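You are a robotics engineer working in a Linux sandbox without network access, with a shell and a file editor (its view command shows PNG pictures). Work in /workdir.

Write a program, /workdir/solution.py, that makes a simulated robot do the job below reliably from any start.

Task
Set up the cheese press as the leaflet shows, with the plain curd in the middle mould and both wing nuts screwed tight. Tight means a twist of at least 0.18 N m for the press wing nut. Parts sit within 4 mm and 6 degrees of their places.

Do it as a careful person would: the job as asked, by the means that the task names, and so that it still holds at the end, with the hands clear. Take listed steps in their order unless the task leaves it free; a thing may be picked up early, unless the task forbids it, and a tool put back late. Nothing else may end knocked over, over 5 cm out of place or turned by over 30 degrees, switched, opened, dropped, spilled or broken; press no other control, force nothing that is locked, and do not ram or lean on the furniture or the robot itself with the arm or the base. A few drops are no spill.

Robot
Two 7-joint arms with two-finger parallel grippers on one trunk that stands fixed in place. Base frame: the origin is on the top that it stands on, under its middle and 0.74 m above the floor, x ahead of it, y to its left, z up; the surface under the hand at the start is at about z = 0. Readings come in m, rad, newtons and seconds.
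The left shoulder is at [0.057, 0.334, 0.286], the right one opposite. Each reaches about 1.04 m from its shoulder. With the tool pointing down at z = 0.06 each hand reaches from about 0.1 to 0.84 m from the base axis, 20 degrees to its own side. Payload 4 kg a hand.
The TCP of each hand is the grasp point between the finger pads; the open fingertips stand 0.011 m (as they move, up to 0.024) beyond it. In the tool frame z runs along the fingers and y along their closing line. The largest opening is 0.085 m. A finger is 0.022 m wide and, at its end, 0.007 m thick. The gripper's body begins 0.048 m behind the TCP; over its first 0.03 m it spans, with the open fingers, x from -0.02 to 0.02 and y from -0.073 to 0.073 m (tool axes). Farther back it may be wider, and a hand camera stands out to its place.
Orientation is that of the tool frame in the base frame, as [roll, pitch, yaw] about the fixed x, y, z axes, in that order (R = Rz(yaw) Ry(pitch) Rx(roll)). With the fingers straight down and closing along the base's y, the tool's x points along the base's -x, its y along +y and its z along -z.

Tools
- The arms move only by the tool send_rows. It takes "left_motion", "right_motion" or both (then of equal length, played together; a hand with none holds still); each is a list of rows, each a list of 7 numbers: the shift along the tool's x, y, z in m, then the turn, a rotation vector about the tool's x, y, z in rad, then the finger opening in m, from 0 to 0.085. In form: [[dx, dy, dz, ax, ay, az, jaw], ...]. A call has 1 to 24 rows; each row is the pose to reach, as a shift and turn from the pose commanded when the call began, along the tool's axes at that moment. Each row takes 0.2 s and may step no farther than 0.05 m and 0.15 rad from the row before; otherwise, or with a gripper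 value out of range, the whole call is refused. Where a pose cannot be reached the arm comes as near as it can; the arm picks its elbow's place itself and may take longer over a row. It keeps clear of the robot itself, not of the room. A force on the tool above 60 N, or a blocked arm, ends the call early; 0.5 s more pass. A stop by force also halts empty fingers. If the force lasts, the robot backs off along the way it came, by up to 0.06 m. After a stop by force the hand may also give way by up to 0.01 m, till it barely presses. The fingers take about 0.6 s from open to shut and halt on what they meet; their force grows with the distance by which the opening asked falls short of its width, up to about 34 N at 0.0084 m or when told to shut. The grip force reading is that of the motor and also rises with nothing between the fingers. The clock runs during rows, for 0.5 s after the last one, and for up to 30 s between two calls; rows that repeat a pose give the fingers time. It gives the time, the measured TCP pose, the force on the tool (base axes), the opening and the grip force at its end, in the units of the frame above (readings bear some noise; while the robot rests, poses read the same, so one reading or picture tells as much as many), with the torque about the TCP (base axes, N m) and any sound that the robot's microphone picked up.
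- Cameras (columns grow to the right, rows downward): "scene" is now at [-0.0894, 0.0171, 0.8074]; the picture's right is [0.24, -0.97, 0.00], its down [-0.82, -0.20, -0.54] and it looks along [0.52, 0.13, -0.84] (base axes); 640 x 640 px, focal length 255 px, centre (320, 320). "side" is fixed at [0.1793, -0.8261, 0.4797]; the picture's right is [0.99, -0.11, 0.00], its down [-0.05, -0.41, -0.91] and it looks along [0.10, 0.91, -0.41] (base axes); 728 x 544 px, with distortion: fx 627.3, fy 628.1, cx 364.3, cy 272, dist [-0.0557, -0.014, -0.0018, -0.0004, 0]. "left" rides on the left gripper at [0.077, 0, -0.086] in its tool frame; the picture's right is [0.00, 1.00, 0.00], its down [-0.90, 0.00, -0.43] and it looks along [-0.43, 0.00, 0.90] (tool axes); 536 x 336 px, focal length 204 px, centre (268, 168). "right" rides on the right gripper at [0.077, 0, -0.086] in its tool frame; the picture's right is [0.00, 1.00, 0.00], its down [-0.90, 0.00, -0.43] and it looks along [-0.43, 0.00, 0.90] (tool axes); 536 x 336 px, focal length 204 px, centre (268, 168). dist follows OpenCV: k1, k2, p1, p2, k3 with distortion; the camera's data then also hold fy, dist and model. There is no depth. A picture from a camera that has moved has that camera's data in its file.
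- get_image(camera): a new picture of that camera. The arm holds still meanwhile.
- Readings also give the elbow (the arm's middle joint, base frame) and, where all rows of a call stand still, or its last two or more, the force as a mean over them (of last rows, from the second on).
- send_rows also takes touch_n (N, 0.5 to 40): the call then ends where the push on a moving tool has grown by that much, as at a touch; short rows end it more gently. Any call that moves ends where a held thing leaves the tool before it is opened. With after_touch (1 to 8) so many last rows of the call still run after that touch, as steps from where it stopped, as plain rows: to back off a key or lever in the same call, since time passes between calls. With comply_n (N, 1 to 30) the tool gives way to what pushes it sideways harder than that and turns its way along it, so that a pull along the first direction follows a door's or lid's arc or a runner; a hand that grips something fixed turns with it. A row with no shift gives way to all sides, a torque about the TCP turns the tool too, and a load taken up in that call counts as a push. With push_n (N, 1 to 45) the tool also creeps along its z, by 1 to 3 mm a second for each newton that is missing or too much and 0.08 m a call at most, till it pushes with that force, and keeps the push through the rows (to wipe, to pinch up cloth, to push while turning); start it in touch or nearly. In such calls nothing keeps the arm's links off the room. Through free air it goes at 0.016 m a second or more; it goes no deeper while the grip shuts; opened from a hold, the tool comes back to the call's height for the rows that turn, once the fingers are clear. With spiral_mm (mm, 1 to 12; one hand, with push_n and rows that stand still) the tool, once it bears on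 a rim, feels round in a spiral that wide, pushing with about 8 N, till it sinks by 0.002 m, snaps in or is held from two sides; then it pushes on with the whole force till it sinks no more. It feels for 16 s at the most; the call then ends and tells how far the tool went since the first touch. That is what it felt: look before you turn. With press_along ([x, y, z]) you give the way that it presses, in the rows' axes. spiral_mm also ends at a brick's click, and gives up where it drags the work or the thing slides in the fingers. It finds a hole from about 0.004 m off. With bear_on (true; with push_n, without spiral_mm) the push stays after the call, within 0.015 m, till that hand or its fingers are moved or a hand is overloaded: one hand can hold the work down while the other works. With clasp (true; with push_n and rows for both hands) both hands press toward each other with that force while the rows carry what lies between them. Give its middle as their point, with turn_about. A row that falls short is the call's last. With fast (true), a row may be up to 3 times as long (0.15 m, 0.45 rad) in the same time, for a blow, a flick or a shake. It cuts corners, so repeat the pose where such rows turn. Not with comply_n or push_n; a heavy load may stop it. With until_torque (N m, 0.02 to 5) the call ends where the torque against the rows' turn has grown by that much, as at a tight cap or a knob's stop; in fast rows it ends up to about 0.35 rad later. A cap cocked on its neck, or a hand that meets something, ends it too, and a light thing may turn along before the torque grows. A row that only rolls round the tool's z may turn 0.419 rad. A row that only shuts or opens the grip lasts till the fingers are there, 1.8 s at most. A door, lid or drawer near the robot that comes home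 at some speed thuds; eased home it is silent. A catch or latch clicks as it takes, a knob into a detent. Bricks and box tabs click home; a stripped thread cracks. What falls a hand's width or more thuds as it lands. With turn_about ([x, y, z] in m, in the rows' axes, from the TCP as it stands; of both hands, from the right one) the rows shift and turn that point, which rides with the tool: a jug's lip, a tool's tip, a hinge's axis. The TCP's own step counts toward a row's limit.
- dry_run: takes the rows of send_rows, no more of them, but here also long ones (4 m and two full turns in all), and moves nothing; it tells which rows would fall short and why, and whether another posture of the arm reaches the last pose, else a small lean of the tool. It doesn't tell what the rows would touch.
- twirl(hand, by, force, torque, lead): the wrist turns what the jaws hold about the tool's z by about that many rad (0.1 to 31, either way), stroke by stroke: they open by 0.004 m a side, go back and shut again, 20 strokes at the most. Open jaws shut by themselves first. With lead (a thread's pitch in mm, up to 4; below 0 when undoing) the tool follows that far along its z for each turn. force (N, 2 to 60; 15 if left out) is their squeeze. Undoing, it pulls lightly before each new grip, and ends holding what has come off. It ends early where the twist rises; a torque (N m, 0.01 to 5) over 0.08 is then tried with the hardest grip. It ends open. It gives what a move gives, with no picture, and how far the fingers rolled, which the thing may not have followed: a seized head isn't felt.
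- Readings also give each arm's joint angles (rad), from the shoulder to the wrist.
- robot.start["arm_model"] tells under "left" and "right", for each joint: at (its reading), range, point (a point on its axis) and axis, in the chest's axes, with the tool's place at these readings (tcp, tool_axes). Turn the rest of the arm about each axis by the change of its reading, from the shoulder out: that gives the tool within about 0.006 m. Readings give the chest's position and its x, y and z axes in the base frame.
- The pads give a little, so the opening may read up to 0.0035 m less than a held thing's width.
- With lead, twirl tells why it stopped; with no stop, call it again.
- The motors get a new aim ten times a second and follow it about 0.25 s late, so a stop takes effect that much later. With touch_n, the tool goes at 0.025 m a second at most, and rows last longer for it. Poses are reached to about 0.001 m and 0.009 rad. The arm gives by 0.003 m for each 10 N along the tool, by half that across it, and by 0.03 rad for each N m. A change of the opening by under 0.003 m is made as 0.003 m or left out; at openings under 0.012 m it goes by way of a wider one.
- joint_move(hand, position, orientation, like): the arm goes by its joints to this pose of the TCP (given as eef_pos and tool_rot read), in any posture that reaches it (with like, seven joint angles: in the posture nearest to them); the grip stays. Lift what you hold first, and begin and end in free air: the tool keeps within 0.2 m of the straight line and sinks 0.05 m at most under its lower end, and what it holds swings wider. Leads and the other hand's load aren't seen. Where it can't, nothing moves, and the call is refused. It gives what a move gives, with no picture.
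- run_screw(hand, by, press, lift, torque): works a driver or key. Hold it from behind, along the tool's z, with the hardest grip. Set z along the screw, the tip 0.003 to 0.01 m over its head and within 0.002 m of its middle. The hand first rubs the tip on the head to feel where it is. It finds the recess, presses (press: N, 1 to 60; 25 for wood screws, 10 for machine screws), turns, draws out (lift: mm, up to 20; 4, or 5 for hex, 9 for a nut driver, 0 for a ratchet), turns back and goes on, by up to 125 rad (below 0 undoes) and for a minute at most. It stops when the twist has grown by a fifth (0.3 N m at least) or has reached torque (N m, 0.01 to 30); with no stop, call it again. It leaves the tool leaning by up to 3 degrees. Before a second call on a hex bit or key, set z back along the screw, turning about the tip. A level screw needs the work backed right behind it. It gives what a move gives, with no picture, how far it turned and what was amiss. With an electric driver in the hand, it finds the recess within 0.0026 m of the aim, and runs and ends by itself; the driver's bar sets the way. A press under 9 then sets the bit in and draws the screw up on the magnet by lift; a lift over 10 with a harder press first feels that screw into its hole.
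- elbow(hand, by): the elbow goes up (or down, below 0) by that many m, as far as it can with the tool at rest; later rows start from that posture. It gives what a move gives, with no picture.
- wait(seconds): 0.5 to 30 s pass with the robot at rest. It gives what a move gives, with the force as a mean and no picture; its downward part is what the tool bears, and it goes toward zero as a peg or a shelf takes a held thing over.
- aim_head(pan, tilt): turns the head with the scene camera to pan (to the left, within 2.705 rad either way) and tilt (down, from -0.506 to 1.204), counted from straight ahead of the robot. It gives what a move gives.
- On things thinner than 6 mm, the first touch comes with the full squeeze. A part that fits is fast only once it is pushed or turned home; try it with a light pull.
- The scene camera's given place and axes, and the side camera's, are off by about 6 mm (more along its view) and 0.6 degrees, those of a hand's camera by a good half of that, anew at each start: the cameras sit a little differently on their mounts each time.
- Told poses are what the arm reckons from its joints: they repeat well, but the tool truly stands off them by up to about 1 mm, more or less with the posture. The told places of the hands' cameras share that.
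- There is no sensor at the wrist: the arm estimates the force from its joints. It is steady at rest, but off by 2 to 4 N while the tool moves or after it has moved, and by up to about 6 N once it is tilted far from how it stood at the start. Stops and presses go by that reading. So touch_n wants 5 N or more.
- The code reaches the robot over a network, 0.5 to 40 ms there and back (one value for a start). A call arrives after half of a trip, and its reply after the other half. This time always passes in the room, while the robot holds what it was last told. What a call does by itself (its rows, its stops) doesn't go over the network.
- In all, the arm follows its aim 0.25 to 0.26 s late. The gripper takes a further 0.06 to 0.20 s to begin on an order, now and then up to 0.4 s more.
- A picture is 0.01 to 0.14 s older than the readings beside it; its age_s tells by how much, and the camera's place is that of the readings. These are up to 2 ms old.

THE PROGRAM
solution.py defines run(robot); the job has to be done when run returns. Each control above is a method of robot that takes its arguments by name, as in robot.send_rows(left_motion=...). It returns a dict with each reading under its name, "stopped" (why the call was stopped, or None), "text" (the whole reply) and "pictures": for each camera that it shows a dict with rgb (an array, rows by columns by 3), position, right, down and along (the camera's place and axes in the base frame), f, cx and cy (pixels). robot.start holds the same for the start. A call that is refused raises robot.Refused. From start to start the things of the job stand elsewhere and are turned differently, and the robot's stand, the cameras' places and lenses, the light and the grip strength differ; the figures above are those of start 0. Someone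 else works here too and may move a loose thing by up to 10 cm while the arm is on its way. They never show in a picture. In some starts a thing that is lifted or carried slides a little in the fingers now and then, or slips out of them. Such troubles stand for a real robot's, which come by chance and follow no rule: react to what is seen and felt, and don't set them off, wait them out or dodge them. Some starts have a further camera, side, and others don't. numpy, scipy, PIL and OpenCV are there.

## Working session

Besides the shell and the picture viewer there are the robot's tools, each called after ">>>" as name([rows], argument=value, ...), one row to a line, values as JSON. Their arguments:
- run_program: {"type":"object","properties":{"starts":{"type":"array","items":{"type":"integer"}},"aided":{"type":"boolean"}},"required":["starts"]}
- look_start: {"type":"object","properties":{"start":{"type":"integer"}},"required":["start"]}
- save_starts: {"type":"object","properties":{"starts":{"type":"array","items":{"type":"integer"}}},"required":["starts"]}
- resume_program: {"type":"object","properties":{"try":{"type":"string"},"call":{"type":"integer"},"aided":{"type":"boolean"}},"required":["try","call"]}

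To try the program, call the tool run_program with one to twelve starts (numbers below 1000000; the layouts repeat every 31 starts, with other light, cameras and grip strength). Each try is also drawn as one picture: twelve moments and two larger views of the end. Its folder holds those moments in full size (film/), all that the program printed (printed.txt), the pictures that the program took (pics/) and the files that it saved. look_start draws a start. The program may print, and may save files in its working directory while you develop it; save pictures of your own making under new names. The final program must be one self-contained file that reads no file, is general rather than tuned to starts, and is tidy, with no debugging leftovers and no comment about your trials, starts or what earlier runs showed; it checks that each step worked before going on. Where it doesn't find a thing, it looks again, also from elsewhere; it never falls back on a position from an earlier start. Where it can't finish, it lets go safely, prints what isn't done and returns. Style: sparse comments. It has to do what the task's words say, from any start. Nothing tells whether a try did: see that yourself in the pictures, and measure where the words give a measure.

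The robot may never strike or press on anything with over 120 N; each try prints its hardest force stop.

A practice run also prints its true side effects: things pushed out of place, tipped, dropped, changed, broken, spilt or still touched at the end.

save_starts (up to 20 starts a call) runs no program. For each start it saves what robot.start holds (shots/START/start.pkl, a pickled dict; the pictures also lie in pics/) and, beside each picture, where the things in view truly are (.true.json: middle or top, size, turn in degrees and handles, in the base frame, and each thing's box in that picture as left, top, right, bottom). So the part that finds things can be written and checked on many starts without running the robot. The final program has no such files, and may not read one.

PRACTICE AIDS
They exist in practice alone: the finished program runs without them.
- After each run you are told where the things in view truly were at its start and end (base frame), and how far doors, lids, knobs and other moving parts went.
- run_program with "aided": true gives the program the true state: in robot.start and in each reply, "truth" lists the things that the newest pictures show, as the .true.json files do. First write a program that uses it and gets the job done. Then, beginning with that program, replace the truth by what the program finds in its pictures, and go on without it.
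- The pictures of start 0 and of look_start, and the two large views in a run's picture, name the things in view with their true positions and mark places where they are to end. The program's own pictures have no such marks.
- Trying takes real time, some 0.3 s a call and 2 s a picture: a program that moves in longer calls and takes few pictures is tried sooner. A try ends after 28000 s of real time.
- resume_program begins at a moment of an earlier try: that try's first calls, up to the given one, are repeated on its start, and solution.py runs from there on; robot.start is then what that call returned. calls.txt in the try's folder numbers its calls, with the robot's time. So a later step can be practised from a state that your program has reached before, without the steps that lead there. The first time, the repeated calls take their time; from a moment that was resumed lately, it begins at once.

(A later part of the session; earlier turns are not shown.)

>>> run_program(starts=[1023,1027,1028,1030,1035,1038,1039,1042,1047,1051,1032,1034])

```text
start 1023: the program ran to its end; ended at 1927 s after 1336 calls; force stops 0; side effects: none; picture: runs/031_start1023/film.png
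truly, at the start (base frame, m): cheese press foot middle [0.38, 0.1, 0.088], turned -90.0 degrees; whey pan middle [0.495, 0.375, 0.014], turned -90.0 degrees; draining plate middle [0.365, 0.468, 0.016], turned 106.0 degrees; cheese mould middle [0.434, -0.1, 0.03], turned 43.0 degrees; chilli curd middle [0.415, -0.195, 0.021], turned -90.0 degrees; cheese follower middle [0.335, -0.11, 0.024], turned -90.0 degrees; cheese mould middle [0.495, -0.195, 0.03], turned -90.0 degrees; plain curd middle [0.407, -0.338, 0.018], turned -106.0 degrees; cheese follower middle [0.18, -0.035, 0.016], turned -32.0 degrees; cheese mould middle [0.488, -0.29, 0.03], turned -17.0 degrees; herb curd middle [0.498, 0.06, 0.021], turned -129.0 degrees; cheese follower middle [0.318, -0.272, 0.024], turned 141.0 degrees; wooden press bar middle [0.181, 0.334, 0.007], turned 80.0 degrees; red press bar middle [0.252, 0.37, 0.022], turned -90.0 degrees; press spring middle [0.209, 0.032, 0.012], turned 117.0 degrees; brass press washer middle [0.255, -0.096, 0.017], turned -90.0 degrees
truly, at the end (base frame, m): cheese press foot middle [0.379, 0.099, 0.088], turned -90.0 degrees; whey pan middle [0.379, 0.099, 0.037], turned -90.0 degrees; draining plate middle [0.38, 0.1, 0.043], turned 90.0 degrees; cheese mould middle [0.38, 0.166, 0.069], turned 28.0 degrees; chilli curd middle [0.38, 0.165, 0.065], turned -79.0 degrees; cheese follower middle [0.38, 0.166, 0.094], turned -60.0 degrees; cheese mould middle [0.38, 0.099, 0.069], turned -59.0 degrees; plain curd middle [0.382, 0.1, 0.064], turned -13.0 degrees; cheese follower middle [0.38, 0.099, 0.093], turned -2.0 degrees; cheese mould middle [0.38, 0.034, 0.069], turned 14.0 degrees; herb curd middle [0.38, 0.034, 0.064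], turned -149.0 degrees; cheese follower middle [0.38, 0.034, 0.093], turned 171.0 degrees; wooden press bar middle [0.38, 0.1, 0.116], turned 90.0 degrees; red press bar middle [0.38, 0.1, 0.151], turned -90.0 degrees; press spring middle [0.38, -0.028, 0.135], turned 163.0 degrees; brass press washer middle [0.38, 0.227, 0.158], turned -45.0 degrees

start 1027: the program ran to its end; ended at 1867 s after 1314 calls; force stops 0; side effects: none; picture: runs/031_start1027/film.png
truly, at the start (base frame, m): cheese press foot middle [0.38, 0.0, 0.088], turned -90.0 degrees; whey pan middle [0.495, 0.275, 0.014], turned -90.0 degrees; draining plate middle [0.391, 0.269, 0.016], turned 103.0 degrees; cheese mould middle [0.495, -0.21, 0.03], turned -90.0 degrees; chilli curd middle [0.415, -0.295, 0.021], turned -90.0 degrees; cheese follower middle [0.335, -0.21, 0.024], turned -90.0 degrees; cheese mould middle [0.495, -0.295, 0.03], turned -90.0 degrees; plain curd middle [0.415, -0.38, 0.021], turned -90.0 degrees; cheese follower middle [0.116, -0.169, 0.016], turned -62.0 degrees; cheese mould middle [0.495, -0.38, 0.03], turned -90.0 degrees; herb curd middle [0.415, -0.21, 0.021], turned -90.0 degrees; cheese follower middle [0.316, -0.41, 0.024], turned -65.0 degrees; wooden press bar middle [0.194, 0.253, 0.011], turned -96.0 degrees; red press bar middle [0.252, 0.27, 0.022], turned -90.0 degrees; press spring middle [0.204, 0.034, 0.012], turned -5.0 degrees; brass press washer middle [0.255, -0.196, 0.017], turned -90.0 degrees
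truly, at the end (base frame, m): cheese press foot middle [0.38, 0.0, 0.088], turned -90.0 degrees; whey pan middle [0.381, -0.001, 0.037], turned -90.0 degrees; draining plate middle [0.381, -0.001, 0.043], turned 89.0 degrees; cheese mould middle [0.381, 0.065, 0.069], turned -60.0 degrees; chilli curd middle [0.379, 0.064, 0.064], turned -85.0 degrees; cheese follower middle [0.38, 0.065, 0.093], turned -61.0 degrees; cheese mould middle [0.38, -0.002, 0.069], turned -46.0 degrees; plain curd middle [0.381, -0.001, 0.064], turned -69.0 degrees; cheese follower middle [0.379, -0.002, 0.093], turned -16.0 degrees; cheese mould middle [0.38, -0.068, 0.069], turned -46.0 degrees; herb curd middle [0.382, -0.069, 0.064], turned -91.0 degrees; cheese follower middle [0.38, -0.067, 0.093], turned -93.0 degrees; wooden press bar middle [0.38, 0.0, 0.116], turned -90.0 degrees; red press bar middle [0.381, 0.001, 0.151], turned -90.0 degrees; press spring middle [0.381, 0.129, 0.136], turned 58.0 degrees; brass press washer middle [0.381, 0.128, 0.158], turned -61.0 degrees

start 1028: the program ran to its end; ended at 1584 s after 1179 calls; force stops 0; side effects: none; picture: runs/031_start1028/film.png
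truly, at the start (base frame, m): cheese press foot middle [0.38, 0.0, 0.088], turned -90.0 degrees; whey pan middle [0.495, 0.275, 0.014], turned -90.0 degrees; draining plate middle [0.405, 0.29, 0.016], turned -90.0 degrees; cheese mould middle [0.494, -0.191, 0.03], turned 139.0 degrees; chilli curd middle [0.403, -0.324, 0.021], turned -136.0 degrees; cheese follower middle [0.479, -0.09, 0.024], turned 76.0 degrees; cheese mould middle [0.495, -0.295, 0.03], turned -90.0 degrees; plain curd middle [0.419, -0.435, 0.019], turned 99.0 degrees; cheese follower middle [0.317, -0.236, 0.024], turned 83.0 degrees; cheese mould middle [0.54, -0.437, 0.026], turned 118.0 degrees; herb curd middle [0.415, -0.21, 0.021], turned -90.0 degrees; cheese follower middle [0.332, -0.437, 0.022], turned -33.0 degrees; wooden press bar middle [0.312, 0.329, 0.023], turned 89.0 degrees; red press bar middle [0.252, 0.27, 0.022], turned -90.0 degrees; press spring middle [0.192, -0.036, 0.012], turned -95.0 degrees; brass press washer middle [0.255, -0.196, 0.017], turned -90.0 degrees
truly, at the end (base frame, m): cheese press foot middle [0.38, 0.001, 0.088], turned -90.0 degrees; whey pan middle [0.38, 0.0, 0.037], turned -90.0 degrees; draining plate middle [0.381, 0.002, 0.043], turned -90.0 degrees; cheese mould middle [0.381, 0.068, 0.069], turned 169.0 degrees; chilli curd middle [0.381, 0.069, 0.065], turned -101.0 degrees; cheese follower middle [0.382, -0.064, 0.093], turned 92.0 degrees; cheese mould middle [0.38, 0.002, 0.069], turned -45.0 degrees; plain curd middle [0.382, 0.002, 0.064], turned -169.0 degrees; cheese follower middle [0.381, 0.069, 0.093], turned 113.0 degrees; cheese mould middle [0.382, -0.064, 0.069], turned -166.0 degrees; herb curd middle [0.383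, -0.065, 0.064], turned -92.0 degrees; cheese follower middle [0.379, 0.003, 0.093], turned 56.0 degrees; wooden press bar middle [0.381, 0.001, 0.116], turned 90.0 degrees; red press bar middle [0.381, 0.001, 0.151], turned -90.0 degrees; press spring middle [0.38, -0.128, 0.135], turned -129.0 degrees; brass press washer middle [0.381, 0.128, 0.158], turned -60.0 degrees

start 1030: the program ran to its end; ended at 1701 s after 1223 calls; force stops 0; side effects: none; picture: runs/031_start1030/film.png
truly, at the start (base frame, m): cheese press foot middle [0.38, 0.0, 0.088], turned -90.0 degrees; whey pan middle [0.494, 0.343, 0.014], turned 91.0 degrees; draining plate middle [0.405, 0.29, 0.016], turned -90.0 degrees; cheese mould middle [0.485, -0.154, 0.03], turned 112.0 degrees; chilli curd middle [0.423, -0.279, 0.021], turned 7.0 degrees; cheese follower middle [0.335, -0.21, 0.024], turned -90.0 degrees; cheese mould middle [0.511, -0.263, 0.03], turned -142.0 degrees; plain curd middle [0.311, -0.439, 0.018], turned -120.0 degrees; cheese follower middle [0.341, -0.338, 0.024], turned 175.0 degrees; cheese mould middle [0.532, -0.347, 0.03], turned 1.0 degrees; herb curd middle [0.415, -0.21, 0.021], turned -90.0 degrees; cheese follower middle [0.128, -0.138, 0.016], turned 10.0 degrees; wooden press bar middle [0.197, 0.25, 0.007], turned -87.0 degrees; red press bar middle [0.252, 0.27, 0.022], turned -90.0 degrees; press spring middle [0.202, 0.009, 0.012], turned 72.0 degrees; brass press washer middle [0.255, -0.196, 0.017], turned -90.0 degrees
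truly, at the end (base frame, m): cheese press foot middle [0.38, 0.0, 0.088], turned -90.0 degrees; whey pan middle [0.381, 0.0, 0.037], turned 90.0 degrees; draining plate middle [0.38, 0.0, 0.043], turned -90.0 degrees; cheese mould middle [0.38, 0.066, 0.069], turned 143.0 degrees; chilli curd middle [0.379, 0.067, 0.065], turned 22.0 degrees; cheese follower middle [0.379, 0.066, 0.094], turned -60.0 degrees; cheese mould middle [0.38, 0.0, 0.069], turned -96.0 degrees; plain curd middle [0.382, 0.0, 0.064], turned -49.0 degrees; cheese follower middle [0.381, -0.066, 0.093], turned -140.0 degrees; cheese mould middle [0.38, -0.066, 0.069], turned 60.0 degrees; herb curd middle [0.381, -0.066, 0.064], turned -90.0 degrees; cheese follower middle [0.38, -0.001, 0.093], turned 55.0 degrees; wooden press bar middle [0.38, -0.001, 0.116], turned -90.0 degrees; red press bar middle [0.38, 0.0, 0.151], turned -90.0 degrees; press spring middle [0.38, -0.128, 0.135], turned 13.0 degrees; brass press washer middle [0.381, 0.127, 0.158], turned -60.0 degrees

start 1035: the program ran to its end; ended at 1647 s after 1192 calls; force stops 0; side effects: none; picture: runs/031_start1035/film.png
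truly, at the start (base frame, m): cheese press foot middle [0.33, 0.0, 0.088], turned -90.0 degrees; whey pan middle [0.445, 0.275, 0.014], turned -90.0 degrees; draining plate middle [0.355, 0.29, 0.016], turned -90.0 degrees; cheese mould middle [0.445, -0.21, 0.03], turned -90.0 degrees; chilli curd middle [0.365, -0.295, 0.021], turned -90.0 degrees; cheese follower middle [0.31, -0.197, 0.024], turned 176.0 degrees; cheese mould middle [0.464, -0.302, 0.03], turned -103.0 degrees; plain curd middle [0.365, -0.38, 0.021], turned -90.0 degrees; cheese follower middle [0.003, -0.098, 0.016], turned 118.0 degrees; cheese mould middle [0.452, -0.403, 0.03], turned -62.0 degrees; herb curd middle [0.375, -0.194, 0.021], turned -119.0 degrees; cheese follower middle [0.294, -0.333, 0.024], turned -52.0 degrees; wooden press bar middle [0.262, 0.27, 0.025], turned -90.0 degrees; red press bar middle [0.202, 0.27, 0.022], turned -90.0 degrees; press spring middle [0.196, 0.021, 0.02], turned -85.0 degrees; brass press washer middle [0.205, -0.196, 0.017], turned -90.0 degrees
truly, at the end (base frame, m): cheese press foot middle [0.33, 0.0, 0.088], turned -90.0 degrees; whey pan middle [0.331, 0.001, 0.037], turned -90.0 degrees; draining plate middle [0.333, 0.001, 0.043], turned -90.0 degrees; cheese mould middle [0.333, 0.067, 0.069], turned -45.0 degrees; chilli curd middle [0.333, 0.067, 0.065], turned -79.0 degrees; cheese follower middle [0.333, 0.067, 0.094], turned -153.0 degrees; cheese mould middle [0.333, 0.001, 0.069], turned -73.0 degrees; plain curd middle [0.333, 0.002, 0.064], turned -64.0 degrees; cheese follower middle [0.334, -0.065, 0.093], turned 178.0 degrees; cheese mould middle [0.333, -0.065, 0.069], turned -17.0 degrees; herb curd middle [0.335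, -0.065, 0.064], turned -128.0 degrees; cheese follower middle [0.334, 0.001, 0.093], turned -7.0 degrees; wooden press bar middle [0.33, -0.001, 0.116], turned -90.0 degrees; red press bar middle [0.331, 0.0, 0.151], turned -90.0 degrees; press spring middle [0.331, -0.127, 0.135], turned -161.0 degrees; brass press washer middle [0.331, 0.128, 0.158], turned -60.0 degrees

start 1038: the program ran to its end; ended at 1655 s after 1208 calls; force stops 0; side effects: none; picture: runs/031_start1038/film.png
truly, at the start (base frame, m): cheese press foot middle [0.38, 0.05, 0.088], turned -90.0 degrees; whey pan middle [0.495, 0.325, 0.014], turned -90.0 degrees; draining plate middle [0.405, 0.34, 0.016], turned -90.0 degrees; cheese mould middle [0.495, -0.16, 0.03], turned -90.0 degrees; chilli curd middle [0.407, -0.233, 0.021], turned 44.0 degrees; cheese follower middle [0.335, -0.16, 0.024], turned -90.0 degrees; cheese mould middle [0.495, -0.245, 0.03], turned -90.0 degrees; plain curd middle [0.401, -0.309, 0.021], turned -121.0 degrees; cheese follower middle [0.171, -0.125, 0.016], turned 99.0 degrees; cheese mould middle [0.476, -0.319, 0.03], turned 70.0 degrees; herb curd middle [0.477, 0.015, 0.021], turned 73.0 degrees; cheese follower middle [0.334, -0.233, 0.024], turned 136.0 degrees; wooden press bar middle [0.302, 0.375, 0.023], turned 92.0 degrees; red press bar middle [0.252, 0.32, 0.022], turned -90.0 degrees; press spring middle [0.202, 0.088, 0.012], turned 30.0 degrees; brass press washer middle [0.255, -0.146, 0.017], turned -90.0 degrees
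truly, at the end (base frame, m): cheese press foot middle [0.38, 0.05, 0.088], turned -90.0 degrees; whey pan middle [0.381, 0.05, 0.037], turned -90.0 degrees; draining plate middle [0.381, 0.049, 0.043], turned -90.0 degrees; cheese mould middle [0.382, 0.116, 0.069], turned -61.0 degrees; chilli curd middle [0.381, 0.116, 0.065], turned 54.0 degrees; cheese follower middle [0.382, 0.116, 0.093], turned -60.0 degrees; cheese mould middle [0.381, 0.049, 0.069], turned -46.0 degrees; plain curd middle [0.382, 0.049, 0.064], turned -98.0 degrees; cheese follower middle [0.382, 0.049, 0.093], turned 143.0 degrees; cheese mould middle [0.381, -0.017, 0.069], turned 100.0 degrees; herb curd middle [0.382, -0.017, 0.064], turned 54.0 degrees; cheese follower middle [0.381, -0.017, 0.093], turned 121.0 degrees; wooden press bar middle [0.379, 0.051, 0.116], turned 90.0 degrees; red press bar middle [0.38, 0.051, 0.151], turned -90.0 degrees; press spring middle [0.381, 0.179, 0.136], turned 53.0 degrees; brass press washer middle [0.381, 0.178, 0.158], turned -45.0 degrees

start 1039: the program ran to its end; ended at 1956 s after 1362 calls; force stops 0; side effects: none; picture: runs/031_start1039/film.png
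truly, at the start (base frame, m): cheese press foot middle [0.38, 0.0, 0.088], turned -90.0 degrees; whey pan middle [0.496, 0.373, 0.014], turned -89.0 degrees; draining plate middle [0.405, 0.29, 0.016], turned -90.0 degrees; cheese mould middle [0.493, -0.155, 0.03], turned 81.0 degrees; chilli curd middle [0.415, -0.295, 0.021], turned -90.0 degrees; cheese follower middle [0.335, -0.21, 0.024], turned -90.0 degrees; cheese mould middle [0.495, -0.295, 0.03], turned -90.0 degrees; plain curd middle [0.403, -0.384, 0.021], turned -8.0 degrees; cheese follower middle [0.323, -0.335, 0.024], turned 176.0 degrees; cheese mould middle [0.495, -0.38, 0.03], turned -90.0 degrees; herb curd middle [0.415, -0.21, 0.021], turned -90.0 degrees; cheese follower middle [0.308, -0.409, 0.024], turned -34.0 degrees; wooden press bar middle [0.312, 0.27, 0.025], turned -90.0 degrees; red press bar middle [0.252, 0.27, 0.022], turned -90.0 degrees; press spring middle [0.178, 0.054, 0.012], turned 11.0 degrees; brass press washer middle [0.255, -0.196, 0.017], turned -90.0 degrees
truly, at the end (base frame, m): cheese press foot middle [0.38, 0.0, 0.088], turned -90.0 degrees; whey pan middle [0.381, 0.0, 0.038], turned -90.0 degrees; draining plate middle [0.38, 0.0, 0.044], turned -90.0 degrees; cheese mould middle [0.38, 0.066, 0.069], turned 110.0 degrees; chilli curd middle [0.381, 0.067, 0.065], turned -58.0 degrees; cheese follower middle [0.381, 0.066, 0.094], turned -60.0 degrees; cheese mould middle [0.38, 0.0, 0.069], turned -45.0 degrees; plain curd middle [0.381, 0.0, 0.065], turned 26.0 degrees; cheese follower middle [0.379, 0.001, 0.094], turned -139.0 degrees; cheese mould middle [0.38, -0.066, 0.069], turned -45.0 degrees; herb curd middle [0.381, -0.066, 0.065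], turned -90.0 degrees; cheese follower middle [0.381, -0.065, 0.094], turned 27.0 degrees; wooden press bar middle [0.38, -0.001, 0.117], turned -90.0 degrees; red press bar middle [0.38, 0.0, 0.152], turned -90.0 degrees; press spring middle [0.38, -0.127, 0.136], turned -44.0 degrees; brass press washer middle [0.38, 0.128, 0.158], turned -60.0 degrees
Not finished: the wing nut and the parts after it are not in place

start 1042: the program ran to its end; ended at 1668 s after 1160 calls; force stops 0; side effects: none; picture: runs/031_start1042/film.png
truly, at the start (base frame, m): cheese press foot middle [0.33, 0.0, 0.088], turned -90.0 degrees; whey pan middle [0.445, 0.275, 0.014], turned -90.0 degrees; draining plate middle [0.355, 0.29, 0.016], turned -90.0 degrees; cheese mould middle [0.439, -0.171, 0.03], turned -134.0 degrees; chilli curd middle [0.365, -0.295, 0.021], turned -90.0 degrees; cheese follower middle [0.36, -0.223, 0.024], turned 68.0 degrees; cheese mould middle [0.445, -0.295, 0.03], turned -90.0 degrees; plain curd middle [0.295, -0.416, 0.021], turned 124.0 degrees; cheese follower middle [0.085, -0.238, 0.016], turned 32.0 degrees; cheese mould middle [0.469, -0.4, 0.03], turned 40.0 degrees; herb curd middle [0.439, -0.038, 0.021], turned -78.0 degrees; cheese follower middle [0.097, -0.156, 0.016], turned 134.0 degrees; wooden press bar middle [0.141, 0.301, 0.007], turned -89.0 degrees; red press bar middle [0.202, 0.27, 0.022], turned -90.0 degrees; press spring middle [0.199, -0.073, 0.02], turned 130.0 degrees; brass press washer middle [0.205, -0.196, 0.017], turned -90.0 degrees
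truly, at the end (base frame, m): cheese press foot middle [0.33, 0.0, 0.088], turned -90.0 degrees; whey pan middle [0.33, 0.0, 0.037], turned -90.0 degrees; draining plate middle [0.33, 0.002, 0.043], turned -90.0 degrees; cheese mould middle [0.33, 0.068, 0.069], turned -103.0 degrees; chilli curd middle [0.33, 0.069, 0.065], turned -79.0 degrees; cheese follower middle [0.33, 0.068, 0.094], turned 98.0 degrees; cheese mould middle [0.33, 0.002, 0.069], turned -44.0 degrees; plain curd middle [0.33, 0.002, 0.064], turned -177.0 degrees; cheese follower middle [0.329, -0.063, 0.093], turned 62.0 degrees; cheese mould middle [0.33, -0.064, 0.069], turned 85.0 degrees; herb curd middle [0.331, -0.063, 0.064], turned -81.0 degrees; cheese follower middle [0.33, 0.002, 0.093], turned 164.0 degrees; wooden press bar middle [0.329, 0.001, 0.116], turned -90.0 degrees; red press bar middle [0.331, 0.001, 0.151], turned -90.0 degrees; press spring middle [0.331, 0.127, 0.136], turned 126.0 degrees; brass press washer middle [0.33, 0.128, 0.158], turned -60.0 degrees

start 1047: the program ran to its end; ended at 1600 s after 1215 calls; force stops 0; side effects: none; picture: runs/031_start1047/film.png
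truly, at the start (base frame, m): cheese press foot middle [0.38, 0.1, 0.088], turned -90.0 degrees; whey pan middle [0.495, 0.375, 0.014], turned -90.0 degrees; draining plate middle [0.405, 0.39, 0.016], turned -90.0 degrees; cheese mould middle [0.491, -0.072, 0.03], turned -97.0 degrees; chilli curd middle [0.371, -0.262, 0.021], turned -158.0 degrees; cheese follower middle [0.497, 0.016, 0.024], turned 8.0 degrees; cheese mould middle [0.486, -0.204, 0.03], turned -162.0 degrees; plain curd middle [0.394, -0.337, 0.019], turned -92.0 degrees; cheese follower middle [0.33, -0.337, 0.022], turned -71.0 degrees; cheese mould middle [0.526, -0.333, 0.027], turned 136.0 degrees; herb curd middle [0.4, -0.105, 0.021], turned -125.0 degrees; cheese follower middle [0.128, -0.145, 0.016], turned 154.0 degrees; wooden press bar middle [0.312, 0.37, 0.025], turned -90.0 degrees; red press bar middle [0.252, 0.37, 0.022], turned -90.0 degrees; press spring middle [0.151, 0.076, 0.012], turned 78.0 degrees; brass press washer middle [0.255, -0.096, 0.017], turned -90.0 degrees
truly, at the end (base frame, m): cheese press foot middle [0.38, 0.1, 0.088], turned -90.0 degrees; whey pan middle [0.38, 0.101, 0.038], turned -90.0 degrees; draining plate middle [0.38, 0.102, 0.044], turned -90.0 degrees; cheese mould middle [0.379, 0.168, 0.069], turned -112.0 degrees; chilli curd middle [0.379, 0.169, 0.065], turned -147.0 degrees; cheese follower middle [0.38, 0.168, 0.094], turned 23.0 degrees; cheese mould middle [0.379, 0.102, 0.069], turned -119.0 degrees; plain curd middle [0.38, 0.101, 0.065], turned -17.0 degrees; cheese follower middle [0.379, 0.102, 0.094], turned -26.0 degrees; cheese mould middle [0.38, 0.035, 0.069], turned -163.0 degrees; herb curd middle [0.381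, 0.034, 0.065], turned -121.0 degrees; cheese follower middle [0.381, 0.035, 0.094], turned -168.0 degrees; wooden press bar middle [0.381, 0.1, 0.117], turned -90.0 degrees; red press bar middle [0.38, 0.1, 0.152], turned -90.0 degrees; press spring middle [0.38, 0.228, 0.136], turned 110.0 degrees; brass press washer middle [0.38, 0.228, 0.158], turned -45.0 degrees
Not finished: the wing nut and the parts after it are not in place

start 1051: the program ran to its end; ended at 1265 s after 897 calls; force stops 0; side effects: none; picture: runs/031_start1051/film.png
truly, at the start (base frame, m): cheese press foot middle [0.38, -0.05, 0.088], turned -90.0 degrees; whey pan middle [0.495, 0.225, 0.014], turned -90.0 degrees; draining plate middle [0.405, 0.24, 0.016], turned -90.0 degrees; cheese mould middle [0.5, -0.243, 0.03], turned -90.0 degrees; chilli curd middle [0.387, -0.354, 0.021], turned 120.0 degrees; cheese follower middle [0.351, -0.271, 0.024], turned 0.0 degrees; cheese mould middle [0.495, -0.345, 0.03], turned -90.0 degrees; plain curd middle [0.401, -0.484, 0.02], turned 94.0 degrees; cheese follower middle [0.172, -0.343, 0.016], turned 27.0 degrees; cheese mould middle [0.495, -0.43, 0.03], turned -90.0 degrees; herb curd middle [0.415, -0.26, 0.021], turned -90.0 degrees; cheese follower middle [0.335, -0.43, 0.024], turned -90.0 degrees; wooden press bar middle [0.312, 0.22, 0.025], turned -90.0 degrees; red press bar middle [0.252, 0.22, 0.022], turned -90.0 degrees; press spring middle [0.204, -0.029, 0.008], turned 89.0 degrees; brass press washer middle [0.255, -0.246, 0.017], turned -90.0 degrees
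truly, at the end (base frame, m): cheese press foot middle [0.38, -0.05, 0.088], turned -90.0 degrees; whey pan middle [0.38, -0.051, 0.038], turned -90.0 degrees; draining plate middle [0.38, -0.05, 0.044], turned -90.0 degrees; cheese mould middle [0.379, 0.016, 0.069], turned -60.0 degrees; chilli curd middle [0.379, 0.017, 0.065], turned 147.0 degrees; cheese follower middle [0.379, 0.016, 0.094], turned 30.0 degrees; cheese mould middle [0.38, -0.05, 0.069], turned -44.0 degrees; plain curd middle [0.381, -0.049, 0.065], turned -159.0 degrees; cheese follower middle [0.381, -0.05, 0.094], turned 42.0 degrees; cheese mould middle [0.381, -0.117, 0.069], turned -31.0 degrees; herb curd middle [0.382, -0.117, 0.065], turned -107.0 degrees; cheese follower middle [0.381, -0.117, 0.094], turned -30.0 degrees; wooden press bar middle [0.38, -0.051, 0.117], turned -90.0 degrees; red press bar middle [0.252, 0.22, 0.022], turned -90.0 degrees; press spring middle [0.471, 0.137, 0.016], turned -14.0 degrees; brass press washer middle [0.255, -0.246, 0.017], turned -90.0 degrees
Not finished: the spring and the parts after it are not in place

start 1032: the program ran to its end; ended at 1623 s after 1233 calls; force stops 0; side effects: none; picture: runs/031_start1032/film.png
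truly, at the start (base frame, m): cheese press foot middle [0.38, 0.0, 0.088], turned -90.0 degrees; whey pan middle [0.495, 0.275, 0.014], turned -90.0 degrees; draining plate middle [0.405, 0.29, 0.016], turned -90.0 degrees; cheese mould middle [0.494, -0.174, 0.03], turned -166.0 degrees; chilli curd middle [0.415, -0.295, 0.021], turned -90.0 degrees; cheese follower middle [0.335, -0.21, 0.024], turned -90.0 degrees; cheese mould middle [0.495, -0.295, 0.03], turned -90.0 degrees; plain curd middle [0.424, -0.403, 0.021], turned 150.0 degrees; cheese follower middle [0.35, -0.273, 0.024], turned -13.0 degrees; cheese mould middle [0.495, -0.38, 0.03], turned -90.0 degrees; herb curd middle [0.415, -0.21, 0.021], turned -90.0 degrees; cheese follower middle [0.319, -0.378, 0.024], turned 25.0 degrees; wooden press bar middle [0.312, 0.27, 0.025], turned -90.0 degrees; red press bar middle [0.252, 0.27, 0.022], turned -90.0 degrees; press spring middle [0.232, -0.03, 0.02], turned 147.0 degrees; brass press washer middle [0.255, -0.196, 0.017], turned -90.0 degrees
truly, at the end (base frame, m): cheese press foot middle [0.38, 0.0, 0.088], turned -90.0 degrees; whey pan middle [0.381, 0.001, 0.037], turned -90.0 degrees; draining plate middle [0.38, 0.001, 0.043], turned -90.0 degrees; cheese mould middle [0.381, 0.068, 0.069], turned -136.0 degrees; chilli curd middle [0.381, 0.068, 0.065], turned -79.0 degrees; cheese follower middle [0.381, 0.068, 0.094], turned -61.0 degrees; cheese mould middle [0.38, 0.001, 0.069], turned -46.0 degrees; plain curd middle [0.38, 0.002, 0.064], turned -166.0 degrees; cheese follower middle [0.381, 0.002, 0.093], turned 16.0 degrees; cheese mould middle [0.38, -0.064, 0.069], turned -31.0 degrees; herb curd middle [0.381, -0.064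, 0.064], turned -91.0 degrees; cheese follower middle [0.38, -0.063, 0.093], turned 70.0 degrees; wooden press bar middle [0.38, 0.0, 0.116], turned -90.0 degrees; red press bar middle [0.38, 0.0, 0.151], turned -90.0 degrees; press spring middle [0.38, -0.127, 0.135], turned 129.0 degrees; brass press washer middle [0.382, 0.128, 0.158], turned -61.0 degrees

start 1034: the program ran to its end; ended at 161 s after 81 calls; force stops 0; side effects: none; picture: runs/031_start1034/film.png
truly, at the start (base frame, m): cheese press foot middle [0.38, 0.0, 0.088], turned -90.0 degrees; whey pan middle [0.495, 0.275, 0.014], turned -90.0 degrees; draining plate middle [0.405, 0.29, 0.016], turned -90.0 degrees; cheese mould middle [0.495, -0.21, 0.03], turned -90.0 degrees; chilli curd middle [0.415, -0.295, 0.021], turned -90.0 degrees; cheese follower middle [0.491, -0.108, 0.024], turned -31.0 degrees; cheese mould middle [0.514, -0.3, 0.03], turned 86.0 degrees; plain curd middle [0.415, -0.38, 0.021], turned -90.0 degrees; cheese follower middle [0.164, -0.13, 0.016], turned 119.0 degrees; cheese mould middle [0.495, -0.38, 0.03], turned -90.0 degrees; herb curd middle [0.415, -0.21, 0.021], turned -90.0 degrees; cheese follower middle [0.33, -0.239, 0.024], turned 149.0 degrees; wooden press bar middle [0.312, 0.27, 0.025], turned -90.0 degrees; red press bar middle [0.252, 0.27, 0.022], turned -90.0 degrees; press spring middle [0.205, 0.012, 0.012], turned 85.0 degrees; brass press washer middle [0.255, -0.196, 0.017], turned -90.0 degrees
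truly, at the end (base frame, m): cheese press foot middle [0.38, 0.0, 0.088], turned -90.0 degrees; whey pan middle [0.468, 0.229, 0.014], turned -87.0 degrees; draining plate middle [0.405, 0.29, 0.016], turned -90.0 degrees; cheese mould middle [0.495, -0.21, 0.03], turned -90.0 degrees; chilli curd middle [0.415, -0.295, 0.021], turned -90.0 degrees; cheese follower middle [0.491, -0.108, 0.024], turned -31.0 degrees; cheese mould middle [0.514, -0.3, 0.03], turned 86.0 degrees; plain curd middle [0.415, -0.38, 0.021], turned -90.0 degrees; cheese follower middle [0.164, -0.13, 0.016], turned 119.0 degrees; cheese mould middle [0.495, -0.38, 0.03], turned -90.0 degrees; herb curd middle [0.415, -0.21, 0.021], turned -90.0 degrees; cheese follower middle [0.33, -0.239, 0.024], turned 149.0 degrees; wooden press bar middle [0.312, 0.27, 0.025], turned -90.0 degrees; red press bar middle [0.252, 0.27, 0.022], turned -90.0 degrees; press spring middle [0.205, 0.012, 0.012], turned 85.0 degrees; brass press washer middle [0.255, -0.196, 0.017], turned -90.0 degrees
Not finished: the whey pan and the parts after it are not in place
```

```bash
cd /workdir; cat > tr <<'E'
#!/bin/bash
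# tr RUN starts: troubles
r=$1; shift
for s in "$@"; do echo "--- $s"; grep -E "TROUBLE|SOUND|short|caught|spiral|pressed|dry |Error" runs/${r}_start$s/log.txt | sed -E 's/\[\(0.*//; s/stopped in //; s/; the commanded.*//' | cut -c1-130; done
E
chmod +x tr; ./tr 031 1023 1027 1028 1030 1035 1038 1042 1032; ./lg 1034 stock 60 200
```

```text
--- 1023
  99   TROUBLE the fingers missed the draining plate 
 123   TROUBLE the fingers missed the draining plate 
 369   TROUBLE the plain curd lies otherwise than it seemed 
 600    short [ 15.82 -22.06  -0.39] [0.02 0.23 0.09] [0.18 0.35 0.22] [ 1.2   0.79 -0.35  1.04  0.27  1.09 -0.11]
 600   TROUBLE the right hand fell short 
 608    short [ 0.24  0.59 82.5 ] [ 0.05 -0.06 -0.15] [0.18 0.34 0.08] [-1.13  0.15 -0.33  2.46 -0.29  1.    2.74]
 608   TROUBLE the left hand fell short 
 621    short [18.53 -3.63 -0.53] [-0.01 -0.   -0.12] [0.18 0.33 0.22] [ 1.4   0.6   0.08  1.46 -0.14  0.57  0.16]
 621   TROUBLE the right hand fell short 
 629    short [ 0.14 -0.11 83.5 ] [-0.08  0.21  0.22] [0.18 0.34 0.08] [-1.03  0.14 -0.22  2.46 -0.3   1.01  2.76]
 629   TROUBLE the left hand fell short 
 652    short [ -0.18  -1.86 -30.51] [ 0.42 -0.17 -0.18] [0.19 0.37 0.21] [ 1.39  1.28  0.1   0.04 -0.1   1.82  0.01]
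 652   TROUBLE the right hand fell short 
 662    short [ 14.48 -19.78   0.79] [-0.05  0.32  0.08] [0.18 0.35 0.22] [ 1.37  0.76  0.04  1.04 -0.05  1.08  0.08]
 662   TROUBLE the right hand fell short 
 667    short [  8.92 -12.67  -0.61] [-0.25 -0.16  0.12] [0.17 0.29 0.22] [ 1.39  0.62  0.04  1.31 -0.04  0.95  0.07]
 667   TROUBLE the right hand fell short 
 689    short [-95.86  -6.23   1.4 ] [ -0.01   0.15 111.26] [0.32 0.29 0.23] [ 0.06 -0.6  -0.77  2.53  0.21  0.85  1.81]
 689   TROUBLE the left hand fell short 
 690    short [ 42.5    0.1  128.95] [ -0.01   0.41 -48.87] [0.17 0.28 0.09] [ 0.   -0.48 -0.98  2.53  0.29  0.86  1.47]
 809   TROUBLE the spring lies otherwise than it seemed 
--- 1027
 266   TROUBLE row 6 (right hand): the held thing left the tool
 368   TROUBLE row 6 (right hand): the held thing left the tool
 586   TROUBLE row 9 (right hand): the held thing left the tool
 729   TROUBLE the spring lies otherwise than it seemed 
 789   TROUBLE row 6 (right hand): the held thing left the tool
--- 1028
 392   TROUBLE the follower is no longer there 
--- 1030
 319   TROUBLE row 1 (right hand): the held thing left the tool
 331   TROUBLE the plain curd lies otherwise than it seemed 
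 562   touched short [ 0.37 -0.07  5.07]
 562   TROUBLE the fingers met something beside the wooden bar 
 576    short [20.54 44.38 40.4 ] [-2.51  0.12 -2.04] [0.19 0.25 0.08] [-1.45 -0.52 -1.54  2.53 -0.47  0.71  1.85]
 576   TROUBLE the left hand fell short 
--- 1035
 357   TROUBLE row 1 (right hand): the held thing left the tool
 579   TROUBLE the spring is no longer there 
--- 1038
 762   TROUBLE the wing nut is no longer there 
 781   touched short [0.33 0.55 8.28]
 781   TROUBLE the fingers met something beside the wing nut 
--- 1042
 511    short [ 1.23 -1.88 86.7 ] [ 0.18  0.04 -0.12] [0.14 0.26 0.08] [ 1.17  0.65 -0.39  1.49  0.27  0.78 -0.03]
 511   TROUBLE the right hand fell short 
 525    short [43.09 71.79 27.9 ] [ -2.32   8.94 -85.67] [0.16 0.27 0.23] [-1.88 -0.6  -0.24  2.45 -0.48  1.52 -0.91]
 525   TROUBLE the left hand fell short 
 535    short [ 0.03 -0.88 75.7 ] [-0.21 -0.32  0.02] [0.14 0.26 0.08] [ 1.32  0.64 -0.14  1.5   0.06  0.75  0.13]
 535   TROUBLE the right hand fell short 
 542    short [37.89 31.88 -1.41] [   7.07   56.71 -143.72] [0.1  0.22 0.22] [ 1.29  0.59 -0.18  1.38  0.05  0.95  0.23]
 542   TROUBLE the right hand fell short 
 550    short [41.21 68.67 25.73] [-7.38 -0.01 -2.48] [0.14 0.25 0.22] [ 0.25 -0.15 -0.56  2.31  0.27  1.31  0.68]
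 550   TROUBLE the left hand fell short 
--- 1032
 263   TROUBLE row 1 (right hand): the held thing left the tool
 586   TROUBLE the spring lies otherwise than it seemed 
  42 stock [('wooden ', 312, 270, 25, 0, 0.96), ('red bar', 252, 270, 22, 0, 0.88), ('whey pa', 495, 275, 14, 0, 0.8), ('drainin', 405, 290, 15, 0, 0.79), ('chilli ', 415, -294, 23, 0, 0.9), ('mould',
  42 == whey pan [ 0.  0. 24.]
  42   plan left cost 8.0 lean 15 [0.77 1.9  0.53 1.5 ] [0.7  1.95 0.39 0.61]
  50   seen whey pan 0.45 moved [ 0.19 -0.48 -0.58] z 7.8 tilt 0.8
  50   there 0.07
  50   TROUBLE the whey pan is no longer there [(0.0852, 0.0), (0.0852, 0.0)]
  54      steady [0.2 0.  0.  0. ]
  80 stock [('wooden ', 312, 270, 25, 0, 0.96), ('red bar', 252, 270, 22, 0, 0.88), ('drainin', 405, 290, 15, 0, 0.79), ('chilli ', 415, -294, 23, 0, 0.9), ('mould', 495, -209, 30, 0, 0.88), ('mould',
  80   plan right cost 58.0 lean 15 [1.11 0.99 0.88 0.66] [0.7  1.94 0.39 0.61]
  80   TROUBLE the whey pan is out of reach [(0.0852, 0.0), (0.0852, 0.2)]
  80   plan right cost 58.0 lean 15 [1.11 0.99 0.88 0.66] [0.7  1.94 0.39 0.61]
  80   TROUBLE the whey pan is out of reach [(0.0852, 0.0), (0.0852, 0.2)]
  80   plan right cost 58.0 lean 15 [1.11 0.99 0.88 0.66] [0.7  1.94 0.39 0.61]
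  80   TROUBLE the whey pan is out of reach [(0.0852, 0.0), (0.0852, 0.2)]
  80   plan right cost 58.0 lean 15 [1.11 0.99 0.88 0.66] [0.7  1.94 0.39 0.61]
  80   TROUBLE the whey pan is out of reach [(0.0852, 0.0), (0.0852, 0.2)]
  80   plan right cost 58.0 lean 15 [1.11 0.99 0.88 0.66] [0.7  1.94 0.39 0.61]
  80   TROUBLE the whey pan is out of reach [(0.0852, 0.0), (0.0852, 0.2)]
  80   plan right cost 58.0 lean 15 [1.11 0.99 0.88 0.66] [0.7  1.94 0.39 0.61]
  80   TROUBLE the whey pan is out of reach [(0.0852, 0.0), (0.0852, 0.2)]
  80   plan right cost 58.0 lean 15 [1.11 0.99 0.88 0.66] [0.7  1.94 0.39 0.61]
  80   TROUBLE the whey pan is out of reach [(0.0852, 0.0), (0.0852, 0.2)]
  80   plan right cost 58.0 lean 15 [1.11 0.99 0.88 0.66] [0.7  1.94 0.39 0.61]
  80   TROUBLE the whey pan is out of reach [(0.0852, 0.0), (0.0852, 0.2)]
  80   plan right cost 58.0 lean 15 [1.11 0.99 0.88 0.66] [0.7  1.94 0.39 0.61]
  80   TROUBLE the whey pan is out of reach [(0.0852, 0.0), (0.0852, 0.2)]
  80   plan right cost 58.0 lean 15 [1.11 0.99 0.88 0.66] [0.7  1.94 0.39 0.61]
  80   TROUBLE the whey pan is out of reach [(0.0852, 0.0), (0.0852, 0.2)]
  80   plan right cost 58.0 lean 15 [1.11 0.99 0.88 0.66] [0.7  1.94 0.39 0.61]
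  80   TROUBLE the whey pan is out of reach [(0.0852, 0.0), (0.0852, 0.2)]
  80   plan right cost 58.0 lean 15 [1.11 0.99 0.88 0.66] [0.7  1.94 0.39 0.61]
  80   TROUBLE the whey pan is out of reach [(0.0852, 0.0), (0.0852, 0.2)]
  80   plan right cost 58.0 lean 15 [1.11 0.99 0.88 0.66] [0.7  1.94 0.39 0.61]
  80   TROUBLE the whey pan is out of reach [(0.0852, 0.0), (0.0852, 0.2)]
  81 end t 160.9
```

```bash
cd /workdir && ls && wc -l dev/p*.py && cat lg && cat tr && cat mk
```

```text
__pycache__
dev
lg
mk
pics
py
runs
shots
solution.py
start0
summ.py
tr
   39 dev/p15_grip.py
  192 dev/p1_geom.py
  162 dev/p2_vision.py
   80 dev/p3_parts.py
  226 dev/p4_find.py
  189 dev/p5_arm.py
  714 dev/p6_job.py
 1602 total
#!/bin/bash
# lg start [from-pattern] [lines] [width]
f=$(ls -d /workdir/runs/*_start$1 | tail -1)/log.txt
sed -n "/${2:-== }/,\$p" $f | head -${3:-200} | cut -c1-${4:-170}
#!/bin/bash
# tr RUN starts: troubles
r=$1; shift
for s in "$@"; do echo "--- $s"; grep -E "TROUBLE|SOUND|short|caught|spiral|pressed|dry |Error" runs/${r}_start$s/log.txt | sed -E 's/\[\(0.*//; s/stopped in //; s/; the commanded.*//' | cut -c1-130; done
#!/bin/bash
# mk [extra files]; env R=run/stateN.pkl resumes
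cd /workdir; files=$(python -c "
import glob,os
print(' '.join(sorted(glob.glob('dev/p[0-9]*.py'),key=lambda f:float('0.'+os.path.basename(f)[1:].split('_')[0]))))")
cat $files "$@" > solution.py; [ -n "$R" ] && sed -i "s|^RESUME = None|RESUME = '$R'|" solution.py; python -m py_compile solution.py && wc -l solution.py
```

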